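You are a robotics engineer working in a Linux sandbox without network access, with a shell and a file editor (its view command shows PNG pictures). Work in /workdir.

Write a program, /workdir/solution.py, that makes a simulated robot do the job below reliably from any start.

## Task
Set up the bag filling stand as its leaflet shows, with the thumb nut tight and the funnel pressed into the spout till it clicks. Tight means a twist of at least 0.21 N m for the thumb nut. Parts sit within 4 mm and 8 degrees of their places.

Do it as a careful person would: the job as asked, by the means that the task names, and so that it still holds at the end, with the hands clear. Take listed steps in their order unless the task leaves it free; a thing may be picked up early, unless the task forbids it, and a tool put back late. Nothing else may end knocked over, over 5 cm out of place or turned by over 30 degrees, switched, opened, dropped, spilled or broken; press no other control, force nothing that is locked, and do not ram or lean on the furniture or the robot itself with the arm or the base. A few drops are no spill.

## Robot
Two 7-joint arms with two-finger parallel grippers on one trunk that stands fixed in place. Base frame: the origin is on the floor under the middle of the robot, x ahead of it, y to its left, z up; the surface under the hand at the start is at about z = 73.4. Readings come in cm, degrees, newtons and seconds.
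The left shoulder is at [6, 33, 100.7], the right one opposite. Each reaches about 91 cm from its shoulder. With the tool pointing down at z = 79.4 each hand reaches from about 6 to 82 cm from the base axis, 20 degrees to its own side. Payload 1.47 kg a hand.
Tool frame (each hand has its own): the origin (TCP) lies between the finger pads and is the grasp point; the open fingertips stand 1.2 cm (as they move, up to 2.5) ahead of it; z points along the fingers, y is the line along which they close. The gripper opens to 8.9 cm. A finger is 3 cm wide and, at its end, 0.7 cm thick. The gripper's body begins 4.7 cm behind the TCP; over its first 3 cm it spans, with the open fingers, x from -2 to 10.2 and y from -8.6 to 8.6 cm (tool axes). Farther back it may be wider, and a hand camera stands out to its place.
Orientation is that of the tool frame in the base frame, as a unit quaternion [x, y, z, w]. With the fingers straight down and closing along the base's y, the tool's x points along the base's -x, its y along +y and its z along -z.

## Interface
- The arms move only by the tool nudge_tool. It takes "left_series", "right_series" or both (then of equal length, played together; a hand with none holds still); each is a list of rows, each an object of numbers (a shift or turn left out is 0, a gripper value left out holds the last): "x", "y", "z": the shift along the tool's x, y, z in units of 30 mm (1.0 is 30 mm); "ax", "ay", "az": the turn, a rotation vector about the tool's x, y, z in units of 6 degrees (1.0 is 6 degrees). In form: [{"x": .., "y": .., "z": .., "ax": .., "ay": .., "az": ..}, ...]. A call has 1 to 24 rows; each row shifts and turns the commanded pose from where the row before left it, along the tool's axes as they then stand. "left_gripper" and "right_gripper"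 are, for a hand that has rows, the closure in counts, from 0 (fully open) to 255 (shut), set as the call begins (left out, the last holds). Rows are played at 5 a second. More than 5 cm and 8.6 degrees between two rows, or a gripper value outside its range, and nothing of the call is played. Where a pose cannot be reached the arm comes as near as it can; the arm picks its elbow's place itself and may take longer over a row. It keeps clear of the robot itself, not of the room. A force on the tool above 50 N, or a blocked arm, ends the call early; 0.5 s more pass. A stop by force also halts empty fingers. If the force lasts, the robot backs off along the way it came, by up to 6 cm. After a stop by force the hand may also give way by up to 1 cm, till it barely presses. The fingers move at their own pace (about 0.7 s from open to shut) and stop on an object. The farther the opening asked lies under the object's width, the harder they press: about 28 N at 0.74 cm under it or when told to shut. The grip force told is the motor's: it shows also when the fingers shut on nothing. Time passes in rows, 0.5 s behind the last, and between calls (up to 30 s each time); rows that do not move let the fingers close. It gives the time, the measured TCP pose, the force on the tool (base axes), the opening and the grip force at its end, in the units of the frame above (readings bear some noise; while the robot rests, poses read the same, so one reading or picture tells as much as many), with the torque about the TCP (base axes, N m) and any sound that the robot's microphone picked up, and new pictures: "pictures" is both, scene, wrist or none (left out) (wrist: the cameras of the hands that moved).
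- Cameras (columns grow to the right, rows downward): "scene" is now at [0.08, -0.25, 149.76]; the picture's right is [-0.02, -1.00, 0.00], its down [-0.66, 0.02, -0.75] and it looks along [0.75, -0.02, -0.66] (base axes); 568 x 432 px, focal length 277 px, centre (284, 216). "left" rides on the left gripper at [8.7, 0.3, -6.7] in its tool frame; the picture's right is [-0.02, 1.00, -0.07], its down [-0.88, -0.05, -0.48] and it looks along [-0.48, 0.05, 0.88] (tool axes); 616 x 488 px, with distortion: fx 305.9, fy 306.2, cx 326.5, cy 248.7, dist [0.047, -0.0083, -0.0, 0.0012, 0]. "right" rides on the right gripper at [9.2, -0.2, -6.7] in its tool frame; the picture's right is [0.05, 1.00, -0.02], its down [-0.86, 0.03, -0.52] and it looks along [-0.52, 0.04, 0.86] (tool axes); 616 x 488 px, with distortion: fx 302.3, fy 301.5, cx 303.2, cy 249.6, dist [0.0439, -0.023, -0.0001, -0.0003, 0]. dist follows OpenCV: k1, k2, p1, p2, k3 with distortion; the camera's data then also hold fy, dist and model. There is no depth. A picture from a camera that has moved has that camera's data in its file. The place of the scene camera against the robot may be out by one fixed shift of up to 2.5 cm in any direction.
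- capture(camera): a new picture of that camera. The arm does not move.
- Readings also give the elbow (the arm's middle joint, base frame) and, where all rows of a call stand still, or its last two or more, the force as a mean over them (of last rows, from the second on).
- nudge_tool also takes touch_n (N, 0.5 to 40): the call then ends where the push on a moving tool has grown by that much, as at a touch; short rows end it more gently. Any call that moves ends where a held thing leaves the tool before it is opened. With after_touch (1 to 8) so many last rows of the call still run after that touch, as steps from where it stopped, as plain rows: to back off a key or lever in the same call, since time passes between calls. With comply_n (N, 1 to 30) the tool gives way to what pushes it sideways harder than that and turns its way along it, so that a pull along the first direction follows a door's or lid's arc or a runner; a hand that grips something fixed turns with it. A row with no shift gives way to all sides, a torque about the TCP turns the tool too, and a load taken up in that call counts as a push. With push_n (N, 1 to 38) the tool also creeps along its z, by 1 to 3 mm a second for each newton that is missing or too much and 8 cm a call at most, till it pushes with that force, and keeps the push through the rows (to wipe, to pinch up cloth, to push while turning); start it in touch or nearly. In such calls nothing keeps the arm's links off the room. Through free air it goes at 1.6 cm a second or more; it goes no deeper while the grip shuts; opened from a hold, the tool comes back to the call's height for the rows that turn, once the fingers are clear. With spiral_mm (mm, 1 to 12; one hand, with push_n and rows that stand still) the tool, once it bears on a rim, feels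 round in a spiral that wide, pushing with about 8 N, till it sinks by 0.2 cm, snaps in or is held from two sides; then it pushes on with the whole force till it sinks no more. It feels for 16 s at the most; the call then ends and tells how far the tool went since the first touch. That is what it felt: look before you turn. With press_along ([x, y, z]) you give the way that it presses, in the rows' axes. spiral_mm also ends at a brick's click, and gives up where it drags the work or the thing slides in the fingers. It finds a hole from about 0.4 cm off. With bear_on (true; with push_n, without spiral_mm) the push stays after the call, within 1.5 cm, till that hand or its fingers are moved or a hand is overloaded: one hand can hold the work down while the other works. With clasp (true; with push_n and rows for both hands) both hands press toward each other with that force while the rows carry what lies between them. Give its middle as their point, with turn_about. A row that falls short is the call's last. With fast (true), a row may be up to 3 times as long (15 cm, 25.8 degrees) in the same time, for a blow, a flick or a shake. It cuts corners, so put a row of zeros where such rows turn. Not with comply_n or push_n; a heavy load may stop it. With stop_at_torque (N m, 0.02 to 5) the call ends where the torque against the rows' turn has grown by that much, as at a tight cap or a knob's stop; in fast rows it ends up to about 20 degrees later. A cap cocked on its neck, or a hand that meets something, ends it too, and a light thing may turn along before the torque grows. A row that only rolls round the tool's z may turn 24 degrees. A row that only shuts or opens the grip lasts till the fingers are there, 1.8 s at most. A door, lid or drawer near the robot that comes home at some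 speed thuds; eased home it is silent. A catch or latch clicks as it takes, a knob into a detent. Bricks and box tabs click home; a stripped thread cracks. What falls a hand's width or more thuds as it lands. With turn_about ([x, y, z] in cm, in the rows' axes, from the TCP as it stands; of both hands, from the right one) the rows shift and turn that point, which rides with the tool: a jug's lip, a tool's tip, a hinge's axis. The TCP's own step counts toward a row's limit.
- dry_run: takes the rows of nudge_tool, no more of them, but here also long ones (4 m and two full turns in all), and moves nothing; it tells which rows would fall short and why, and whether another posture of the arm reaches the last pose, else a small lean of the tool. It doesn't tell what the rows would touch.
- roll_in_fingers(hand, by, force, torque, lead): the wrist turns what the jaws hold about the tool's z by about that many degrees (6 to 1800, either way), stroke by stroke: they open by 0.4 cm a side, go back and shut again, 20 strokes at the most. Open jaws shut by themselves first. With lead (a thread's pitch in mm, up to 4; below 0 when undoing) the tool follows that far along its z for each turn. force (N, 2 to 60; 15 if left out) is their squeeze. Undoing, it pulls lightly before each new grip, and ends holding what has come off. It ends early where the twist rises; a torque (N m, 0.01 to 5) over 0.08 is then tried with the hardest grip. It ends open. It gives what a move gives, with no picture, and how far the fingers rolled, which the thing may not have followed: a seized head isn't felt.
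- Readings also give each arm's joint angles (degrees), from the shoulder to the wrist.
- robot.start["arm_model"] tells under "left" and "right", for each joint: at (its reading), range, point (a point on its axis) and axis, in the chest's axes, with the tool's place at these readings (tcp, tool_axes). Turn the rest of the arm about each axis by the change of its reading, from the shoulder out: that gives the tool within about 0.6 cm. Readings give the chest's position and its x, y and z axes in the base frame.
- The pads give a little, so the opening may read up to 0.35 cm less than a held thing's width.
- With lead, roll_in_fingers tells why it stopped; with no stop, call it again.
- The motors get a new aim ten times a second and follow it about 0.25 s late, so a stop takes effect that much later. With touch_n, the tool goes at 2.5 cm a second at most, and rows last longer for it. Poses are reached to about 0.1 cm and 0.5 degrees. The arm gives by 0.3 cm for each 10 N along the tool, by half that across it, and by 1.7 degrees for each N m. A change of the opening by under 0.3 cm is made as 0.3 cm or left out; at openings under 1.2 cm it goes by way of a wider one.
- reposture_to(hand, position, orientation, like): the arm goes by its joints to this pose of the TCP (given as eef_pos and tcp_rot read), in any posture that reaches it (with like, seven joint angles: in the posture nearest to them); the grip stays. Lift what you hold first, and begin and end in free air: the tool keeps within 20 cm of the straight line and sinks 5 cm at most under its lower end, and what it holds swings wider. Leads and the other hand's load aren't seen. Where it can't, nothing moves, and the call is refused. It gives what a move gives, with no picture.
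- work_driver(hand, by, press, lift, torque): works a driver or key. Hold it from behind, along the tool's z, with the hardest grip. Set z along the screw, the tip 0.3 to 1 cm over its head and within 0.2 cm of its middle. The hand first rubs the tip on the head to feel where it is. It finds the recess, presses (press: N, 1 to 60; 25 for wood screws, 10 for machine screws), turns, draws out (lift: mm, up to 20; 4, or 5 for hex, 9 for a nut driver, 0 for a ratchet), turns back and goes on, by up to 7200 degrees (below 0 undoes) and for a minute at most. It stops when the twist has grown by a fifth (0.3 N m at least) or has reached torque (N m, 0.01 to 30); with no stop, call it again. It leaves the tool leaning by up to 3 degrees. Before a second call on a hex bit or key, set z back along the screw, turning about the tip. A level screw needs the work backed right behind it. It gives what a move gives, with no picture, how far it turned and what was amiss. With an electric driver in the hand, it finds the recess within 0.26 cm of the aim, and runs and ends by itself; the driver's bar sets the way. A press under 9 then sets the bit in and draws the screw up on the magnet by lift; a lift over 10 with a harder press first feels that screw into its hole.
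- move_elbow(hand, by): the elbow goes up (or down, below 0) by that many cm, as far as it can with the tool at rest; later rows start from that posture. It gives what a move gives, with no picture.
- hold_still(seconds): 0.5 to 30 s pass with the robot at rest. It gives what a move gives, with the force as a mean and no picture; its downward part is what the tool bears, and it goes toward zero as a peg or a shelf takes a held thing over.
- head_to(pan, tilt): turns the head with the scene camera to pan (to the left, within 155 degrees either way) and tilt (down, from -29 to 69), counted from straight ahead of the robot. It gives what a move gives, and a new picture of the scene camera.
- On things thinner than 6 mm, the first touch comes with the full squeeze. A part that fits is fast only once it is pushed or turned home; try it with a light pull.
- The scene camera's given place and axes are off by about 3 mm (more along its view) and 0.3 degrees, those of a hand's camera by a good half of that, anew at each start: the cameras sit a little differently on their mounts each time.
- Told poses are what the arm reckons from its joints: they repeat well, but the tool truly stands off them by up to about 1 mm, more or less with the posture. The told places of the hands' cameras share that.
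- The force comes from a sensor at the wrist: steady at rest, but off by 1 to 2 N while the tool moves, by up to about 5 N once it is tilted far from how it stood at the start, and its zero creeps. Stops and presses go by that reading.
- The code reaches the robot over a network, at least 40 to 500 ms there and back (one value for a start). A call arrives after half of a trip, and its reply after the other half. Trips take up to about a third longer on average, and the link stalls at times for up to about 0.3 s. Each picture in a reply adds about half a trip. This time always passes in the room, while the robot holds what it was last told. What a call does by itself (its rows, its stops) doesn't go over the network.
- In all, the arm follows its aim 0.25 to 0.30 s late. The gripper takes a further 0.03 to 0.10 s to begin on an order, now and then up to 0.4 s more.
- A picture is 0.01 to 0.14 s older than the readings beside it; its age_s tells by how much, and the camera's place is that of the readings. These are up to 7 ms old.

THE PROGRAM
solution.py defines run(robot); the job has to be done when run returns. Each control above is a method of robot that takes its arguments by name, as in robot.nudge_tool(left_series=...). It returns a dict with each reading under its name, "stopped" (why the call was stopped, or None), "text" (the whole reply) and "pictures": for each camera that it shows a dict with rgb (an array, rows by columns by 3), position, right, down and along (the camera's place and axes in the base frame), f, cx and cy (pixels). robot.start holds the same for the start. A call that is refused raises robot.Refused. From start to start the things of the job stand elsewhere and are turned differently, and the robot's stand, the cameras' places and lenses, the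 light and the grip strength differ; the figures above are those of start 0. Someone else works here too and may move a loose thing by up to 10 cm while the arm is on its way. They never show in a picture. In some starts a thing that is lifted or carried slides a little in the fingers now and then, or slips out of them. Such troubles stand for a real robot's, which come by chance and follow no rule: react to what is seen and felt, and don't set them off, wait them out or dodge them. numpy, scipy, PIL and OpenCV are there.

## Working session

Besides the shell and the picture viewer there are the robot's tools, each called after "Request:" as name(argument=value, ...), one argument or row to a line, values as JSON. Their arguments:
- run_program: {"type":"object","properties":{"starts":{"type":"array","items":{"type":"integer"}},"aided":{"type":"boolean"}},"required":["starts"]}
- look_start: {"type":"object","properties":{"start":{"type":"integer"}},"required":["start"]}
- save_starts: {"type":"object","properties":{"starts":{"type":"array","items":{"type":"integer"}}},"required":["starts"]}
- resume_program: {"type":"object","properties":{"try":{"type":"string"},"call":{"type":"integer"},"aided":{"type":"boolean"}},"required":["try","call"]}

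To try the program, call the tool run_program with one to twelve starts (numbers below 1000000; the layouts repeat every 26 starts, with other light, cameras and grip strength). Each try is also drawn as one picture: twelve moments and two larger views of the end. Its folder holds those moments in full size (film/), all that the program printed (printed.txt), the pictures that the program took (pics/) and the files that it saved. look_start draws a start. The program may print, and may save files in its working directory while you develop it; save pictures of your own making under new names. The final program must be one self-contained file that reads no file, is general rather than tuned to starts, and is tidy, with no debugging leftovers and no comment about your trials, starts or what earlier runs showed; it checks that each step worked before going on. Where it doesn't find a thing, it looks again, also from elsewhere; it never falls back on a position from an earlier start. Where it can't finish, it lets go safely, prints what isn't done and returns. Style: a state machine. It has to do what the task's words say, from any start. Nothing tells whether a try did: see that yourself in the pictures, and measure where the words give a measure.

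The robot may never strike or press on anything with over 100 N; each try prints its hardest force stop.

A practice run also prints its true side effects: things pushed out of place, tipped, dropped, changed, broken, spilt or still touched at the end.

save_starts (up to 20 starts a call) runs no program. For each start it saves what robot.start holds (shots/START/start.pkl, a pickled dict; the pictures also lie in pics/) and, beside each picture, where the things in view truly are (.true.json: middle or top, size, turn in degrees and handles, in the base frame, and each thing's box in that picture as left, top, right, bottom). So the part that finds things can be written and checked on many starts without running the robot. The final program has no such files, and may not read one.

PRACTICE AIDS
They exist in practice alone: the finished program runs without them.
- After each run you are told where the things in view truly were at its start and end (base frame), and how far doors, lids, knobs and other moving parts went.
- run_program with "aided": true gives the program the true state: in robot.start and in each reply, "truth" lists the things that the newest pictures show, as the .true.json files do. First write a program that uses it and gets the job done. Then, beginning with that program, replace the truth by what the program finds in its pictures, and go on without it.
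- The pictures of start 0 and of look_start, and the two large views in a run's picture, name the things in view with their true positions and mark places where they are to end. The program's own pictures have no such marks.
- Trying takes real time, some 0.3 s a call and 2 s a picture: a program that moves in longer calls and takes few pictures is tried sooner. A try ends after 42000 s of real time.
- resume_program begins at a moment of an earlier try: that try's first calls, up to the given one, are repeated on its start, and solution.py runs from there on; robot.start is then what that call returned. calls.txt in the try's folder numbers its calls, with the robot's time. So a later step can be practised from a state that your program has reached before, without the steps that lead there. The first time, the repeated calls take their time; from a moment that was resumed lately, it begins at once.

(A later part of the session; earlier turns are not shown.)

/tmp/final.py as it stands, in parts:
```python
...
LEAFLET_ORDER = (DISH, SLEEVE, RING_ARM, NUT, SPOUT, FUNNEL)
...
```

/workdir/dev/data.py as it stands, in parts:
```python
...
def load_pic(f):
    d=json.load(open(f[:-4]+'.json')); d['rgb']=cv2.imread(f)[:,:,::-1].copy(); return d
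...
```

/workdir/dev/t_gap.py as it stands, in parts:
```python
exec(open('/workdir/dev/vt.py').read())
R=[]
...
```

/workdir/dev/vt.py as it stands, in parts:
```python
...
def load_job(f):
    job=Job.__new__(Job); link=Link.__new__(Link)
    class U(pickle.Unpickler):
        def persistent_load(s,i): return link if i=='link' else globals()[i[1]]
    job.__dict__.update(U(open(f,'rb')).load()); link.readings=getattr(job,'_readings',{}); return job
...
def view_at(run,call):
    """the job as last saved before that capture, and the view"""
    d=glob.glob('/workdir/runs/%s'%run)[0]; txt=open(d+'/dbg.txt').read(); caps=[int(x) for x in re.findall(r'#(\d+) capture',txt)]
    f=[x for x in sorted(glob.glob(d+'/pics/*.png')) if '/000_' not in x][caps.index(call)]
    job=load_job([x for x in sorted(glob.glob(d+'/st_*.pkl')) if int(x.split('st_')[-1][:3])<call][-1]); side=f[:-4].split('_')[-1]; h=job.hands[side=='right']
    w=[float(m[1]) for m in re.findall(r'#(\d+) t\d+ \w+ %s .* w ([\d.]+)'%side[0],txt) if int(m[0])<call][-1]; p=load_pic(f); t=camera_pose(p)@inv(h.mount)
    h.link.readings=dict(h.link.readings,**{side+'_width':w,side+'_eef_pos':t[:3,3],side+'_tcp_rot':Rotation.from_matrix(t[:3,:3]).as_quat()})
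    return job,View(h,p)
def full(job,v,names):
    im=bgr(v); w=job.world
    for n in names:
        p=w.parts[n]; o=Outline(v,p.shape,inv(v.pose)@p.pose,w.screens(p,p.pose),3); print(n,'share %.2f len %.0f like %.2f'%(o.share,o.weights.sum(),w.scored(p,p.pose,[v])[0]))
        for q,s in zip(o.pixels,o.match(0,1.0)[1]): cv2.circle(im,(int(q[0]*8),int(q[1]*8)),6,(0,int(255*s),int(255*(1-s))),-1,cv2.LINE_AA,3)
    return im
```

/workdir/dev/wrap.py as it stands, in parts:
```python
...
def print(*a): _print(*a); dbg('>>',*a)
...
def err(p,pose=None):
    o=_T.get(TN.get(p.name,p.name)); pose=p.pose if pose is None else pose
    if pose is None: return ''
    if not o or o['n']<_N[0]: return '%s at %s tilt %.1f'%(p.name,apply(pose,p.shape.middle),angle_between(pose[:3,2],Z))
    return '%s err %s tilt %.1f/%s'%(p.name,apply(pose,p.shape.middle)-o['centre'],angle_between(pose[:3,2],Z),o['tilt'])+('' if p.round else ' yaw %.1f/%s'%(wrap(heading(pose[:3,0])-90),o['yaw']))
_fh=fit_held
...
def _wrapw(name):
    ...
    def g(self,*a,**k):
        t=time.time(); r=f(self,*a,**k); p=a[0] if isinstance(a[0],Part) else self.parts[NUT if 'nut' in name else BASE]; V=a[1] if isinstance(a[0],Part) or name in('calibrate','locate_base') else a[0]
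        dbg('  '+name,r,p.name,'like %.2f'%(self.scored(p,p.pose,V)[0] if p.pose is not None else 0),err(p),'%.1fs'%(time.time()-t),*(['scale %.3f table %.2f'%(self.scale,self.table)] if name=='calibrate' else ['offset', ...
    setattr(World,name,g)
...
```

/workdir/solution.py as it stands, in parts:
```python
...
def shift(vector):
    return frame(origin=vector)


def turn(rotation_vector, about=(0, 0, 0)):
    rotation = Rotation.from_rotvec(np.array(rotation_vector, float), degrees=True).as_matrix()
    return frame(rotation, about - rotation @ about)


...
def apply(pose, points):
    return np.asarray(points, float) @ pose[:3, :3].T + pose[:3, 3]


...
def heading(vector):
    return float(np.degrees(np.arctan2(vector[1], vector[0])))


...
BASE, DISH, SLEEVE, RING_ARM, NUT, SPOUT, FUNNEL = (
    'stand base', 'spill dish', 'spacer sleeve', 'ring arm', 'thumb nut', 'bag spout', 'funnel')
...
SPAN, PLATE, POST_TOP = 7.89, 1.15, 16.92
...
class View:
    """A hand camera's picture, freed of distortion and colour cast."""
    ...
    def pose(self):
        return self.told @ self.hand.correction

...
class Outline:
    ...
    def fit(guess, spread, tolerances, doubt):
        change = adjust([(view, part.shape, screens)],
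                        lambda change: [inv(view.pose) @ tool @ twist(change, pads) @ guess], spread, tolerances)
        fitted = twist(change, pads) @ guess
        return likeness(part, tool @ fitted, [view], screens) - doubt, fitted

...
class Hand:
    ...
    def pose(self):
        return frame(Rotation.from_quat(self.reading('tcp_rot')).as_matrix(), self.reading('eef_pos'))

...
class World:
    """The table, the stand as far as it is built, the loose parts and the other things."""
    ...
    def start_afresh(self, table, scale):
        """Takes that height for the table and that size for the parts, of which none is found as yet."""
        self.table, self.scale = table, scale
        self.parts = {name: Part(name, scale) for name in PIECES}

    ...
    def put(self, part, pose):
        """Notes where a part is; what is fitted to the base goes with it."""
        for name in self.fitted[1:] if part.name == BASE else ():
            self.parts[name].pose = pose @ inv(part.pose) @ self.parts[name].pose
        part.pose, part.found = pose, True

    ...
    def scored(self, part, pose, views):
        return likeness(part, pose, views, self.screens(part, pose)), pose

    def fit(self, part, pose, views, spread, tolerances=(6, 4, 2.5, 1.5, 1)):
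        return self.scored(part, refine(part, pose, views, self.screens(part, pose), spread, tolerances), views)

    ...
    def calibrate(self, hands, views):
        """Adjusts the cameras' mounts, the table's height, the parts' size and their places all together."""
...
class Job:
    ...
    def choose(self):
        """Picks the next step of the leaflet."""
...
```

View /workdir/dev/end44.png

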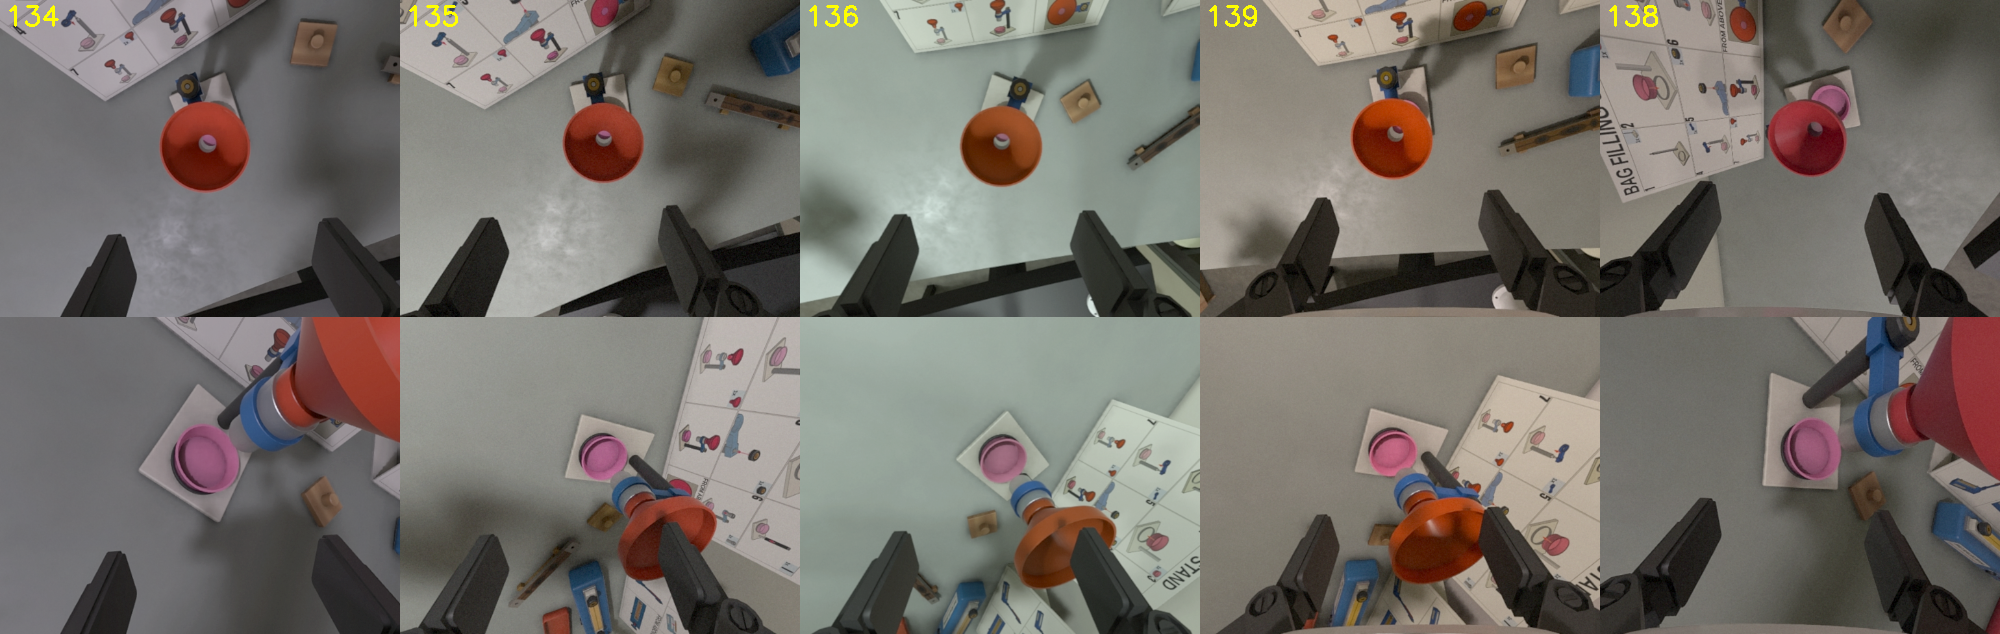

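View /workdir/runs/044_start138/film.png

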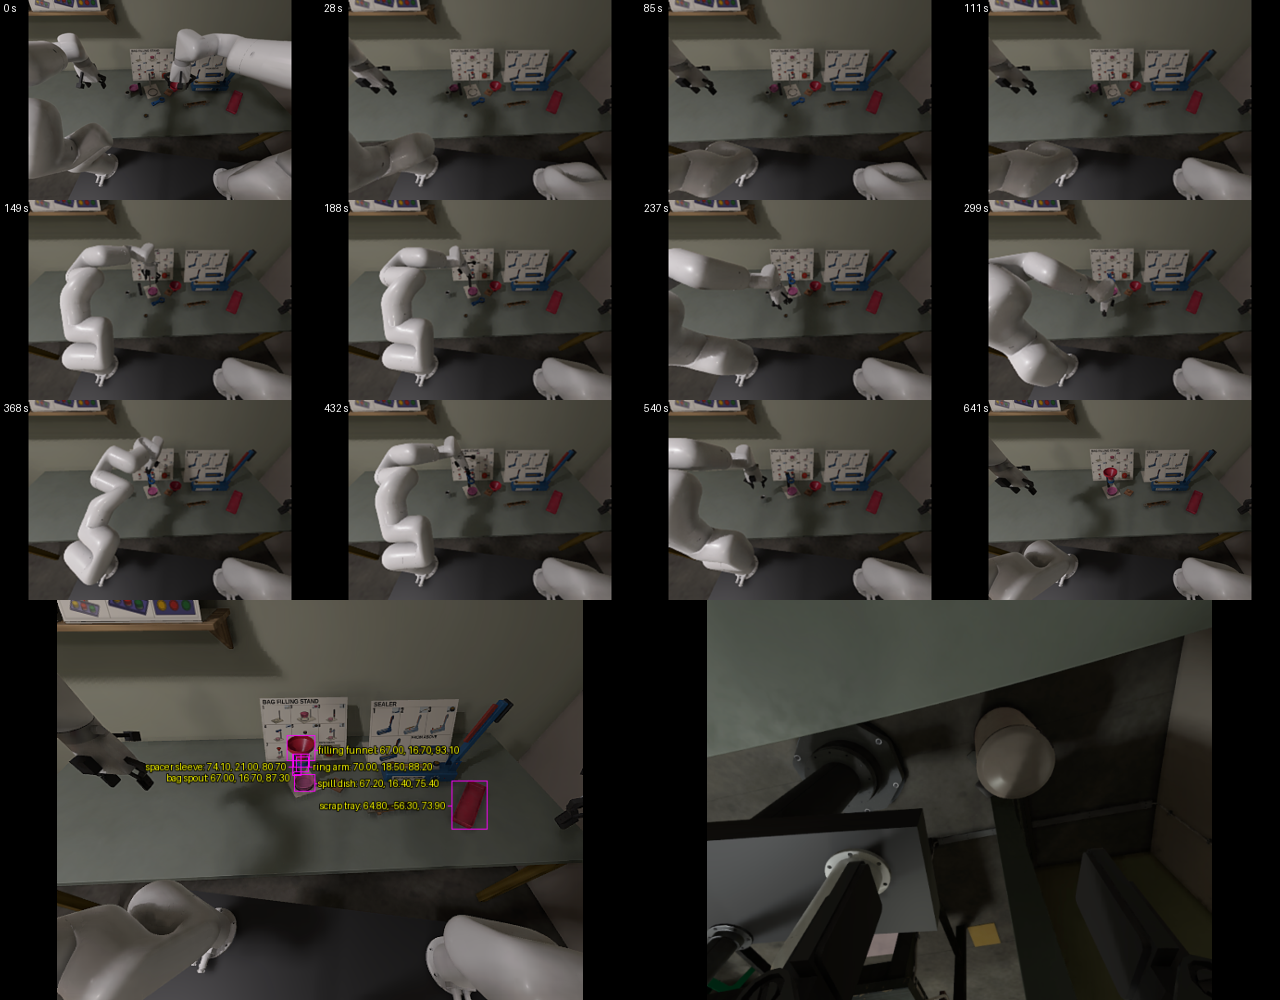

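```bash
cd /workdir && cmp solution.py runs/044_start138/solution.py && cmp solution.py dev/final_v3.py && echo "solution.py == tested file"
cat > dev/t_138.py <<'EOF'
exec(open('/workdir/dev/vt.py').read())
d='/workdir/runs/044_start138'; job=load_job(sorted(glob.glob('/workdir/runs/036_start46/st_*choose.pkl'))[0])
for h in job.hands: h.correction=np.eye(4)
F=[x for x in sorted(glob.glob(d+'/pics/*.png')) if '/000_' not in x]
def view(f):
    side=f[:-4].split('_')[-1]; h=job.hands[side=='right']; h.link.readings={side+'_width':8.87}; return View(h,load_pic(f))
w=World(); w.start_afresh(72.85,1.03); V=[view(f) for f in F[:18]]
w.put(w.parts[BASE],shift((69.2,16.9,w.table))@turn(Z*26)@shift(5.515*1.03*X))
for _ in range(3): w.calibrate(job.hands,V)
b=w.parts[BASE]; print('start: post',b.pose[:2,3],'middle',apply(b.pose,b.shape.middle)[:2],'yaw %.1f'%(heading(b.pose[:3,0])-90),'scale %.3f'%w.scale,'like %.2f'%w.scored(b,b.pose,V)[0])
first=b.pose; Y_=[]
for f in F[18:]:
    v=view(f); s,p=max((w.fit(b,g,[v],(.5,.5,0,0,0,3)) for g in (first,shift((74.05,21,w.table))@turn(Z*32))),key=lambda e:e[0])
    if s>.42: print(f.split('/')[-1][:3],'%.2f'%s,p[:2,3],'%.1f'%(heading(p[:3,0])-90),end=' | '); Y_.append((p[1,3],heading(p[:3,0])))
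yaw=np.median([y for _,y in Y_[-5:]]); seat=np.array([74.03,21.0])-SPAN*w.scale*turn(Z*yaw)[:2,0]
print('\nend yaw %.1f nominal seat'%(yaw-90),seat,'spout off %.2f dish off %.2f'%(np.linalg.norm(seat-(67.0,16.7)),np.linalg.norm(seat-(67.2,16.4))))
EOF
timeout 500 python3 dev/t_138.py 2>&1 | tail -5 | cut -c1-2500; grep -c . runs/044_*/printed.txt | tr '\n' ' '; echo; grep -H Setback runs/044_*/printed.txt | sed 's/runs.044_//; s/.printed.txt:Setback//'
```

```text
solution.py == tested file
start: post [74.19 19.48] middle [69.09 16.98] yaw -63.9 scale 1.031 like 0.64
058 0.50 [74.08 19.41] -63.8 | 061 0.47 [74.1  19.49] -63.7 | 069 0.44 [74.08 19.16] -63.6 | 073 0.43 [74.15 19.12] -63.4 | 081 0.48 [74.12 19.14] -63.6 | 086 0.57 [74.14 19.46] -64.0 | 089 0.57 [74.08 19.49] -64.0 | 094 0.55 [74.07 19.47] -64.1 | 096 0.42 [74.3  19.43] -63.9 | 156 0.49 [74.11 19.51] -64.0 | 158 0.44 [73.97 19.45] -63.9 | 161 0.43 [74.04 19.49] -64.0 | 178 0.42 [74.17 19.61] -63.8 | 180 0.48 [74.2  19.58] -64.0 | 182 0.42 [73.95 19.21] -64.4 | 344 0.44 [73.86 20.68] -58.0 | 357 0.45 [73.89 20.59] -58.2 | 
end yaw -63.8 nominal seat [66.73 17.41] spout off 0.76 dish off 1.12
runs/044_start130/printed.txt:11 runs/044_start131/printed.txt:11 runs/044_start132/printed.txt:10 runs/044_start133/printed.txt:10 runs/044_start134/printed.txt:10 runs/044_start135/printed.txt:11 runs/044_start136/printed.txt:12 runs/044_start137/printed.txt:11 runs/044_start138/printed.txt:13 runs/044_start139/printed.txt:10 runs/044_start143/printed.txt:10 runs/044_start181/printed.txt:11 
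start130: the fingers did not close on the thumb nut.
start131: the bag spout has slipped out of the fingers.
start135: the fingers met something on their way to the spill dish.
start136: the ring arm has slipped out of the fingers.
start136: the bag spout has slipped out of the fingers.
start137: the spill dish has slipped out of the fingers.
start138: the thumb nut has slipped out of the fingers.
start138: the thumb nut has slipped out of the fingers.
start138: the fingers did not close on the bag spout.
start181: the funnel had to be drawn into the open.
```

```bash
cd /workdir && python3 - <<'EOF'
s=open('dev/t_138.py').read().split("first=b.pose")[0]+'''
w.put(b,shift((74.03,21,w.table))@turn(Z*32))
for n in LEAFLET_ORDER: w.put(w.parts[n],w.seat(w.parts[n])); w.fitted.append(n)
E=[view(f) for f in F[-2:]]
for guess in (28,32,36):
    s,p=w.fit(b,shift((74.03,21,w.table))@turn(Z*guess),E,(.5,.5,0,0,0,3),(10,6,4,2.5,1.5,1)); yaw=heading(p[:3,0])
    seat=np.array([74.03,21.0])-SPAN*w.scale*turn(Z*yaw)[:2,0]
    print('like %.2f'%s,'post',p[:2,3],'base yaw %.1f'%(yaw-90),'seat',seat,'spout off %.2f dish off %.2f'%(np.linalg.norm(seat-(67.0,16.7)),np.linalg.norm(seat-(67.2,16.4))))
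'''
open('dev/t_138b.py','w').write(s)
EOF
timeout 300 python3 dev/t_138b.py 2>&1 | tail -4 | cut -c1-200
```

```text
start: post [74.19 19.48] middle [69.09 16.98] yaw -63.9 scale 1.031 like 0.64
like 0.60 post [73.86 20.75] base yaw -57.5 seat [67.17 16.62] spout off 0.18 dish off 0.23
like 0.60 post [73.86 20.76] base yaw -57.5 seat [67.17 16.62] spout off 0.18 dish off 0.23
like 0.60 post [73.85 20.77] base yaw -57.4 seat [67.17 16.62] spout off 0.19 dish off 0.22
```

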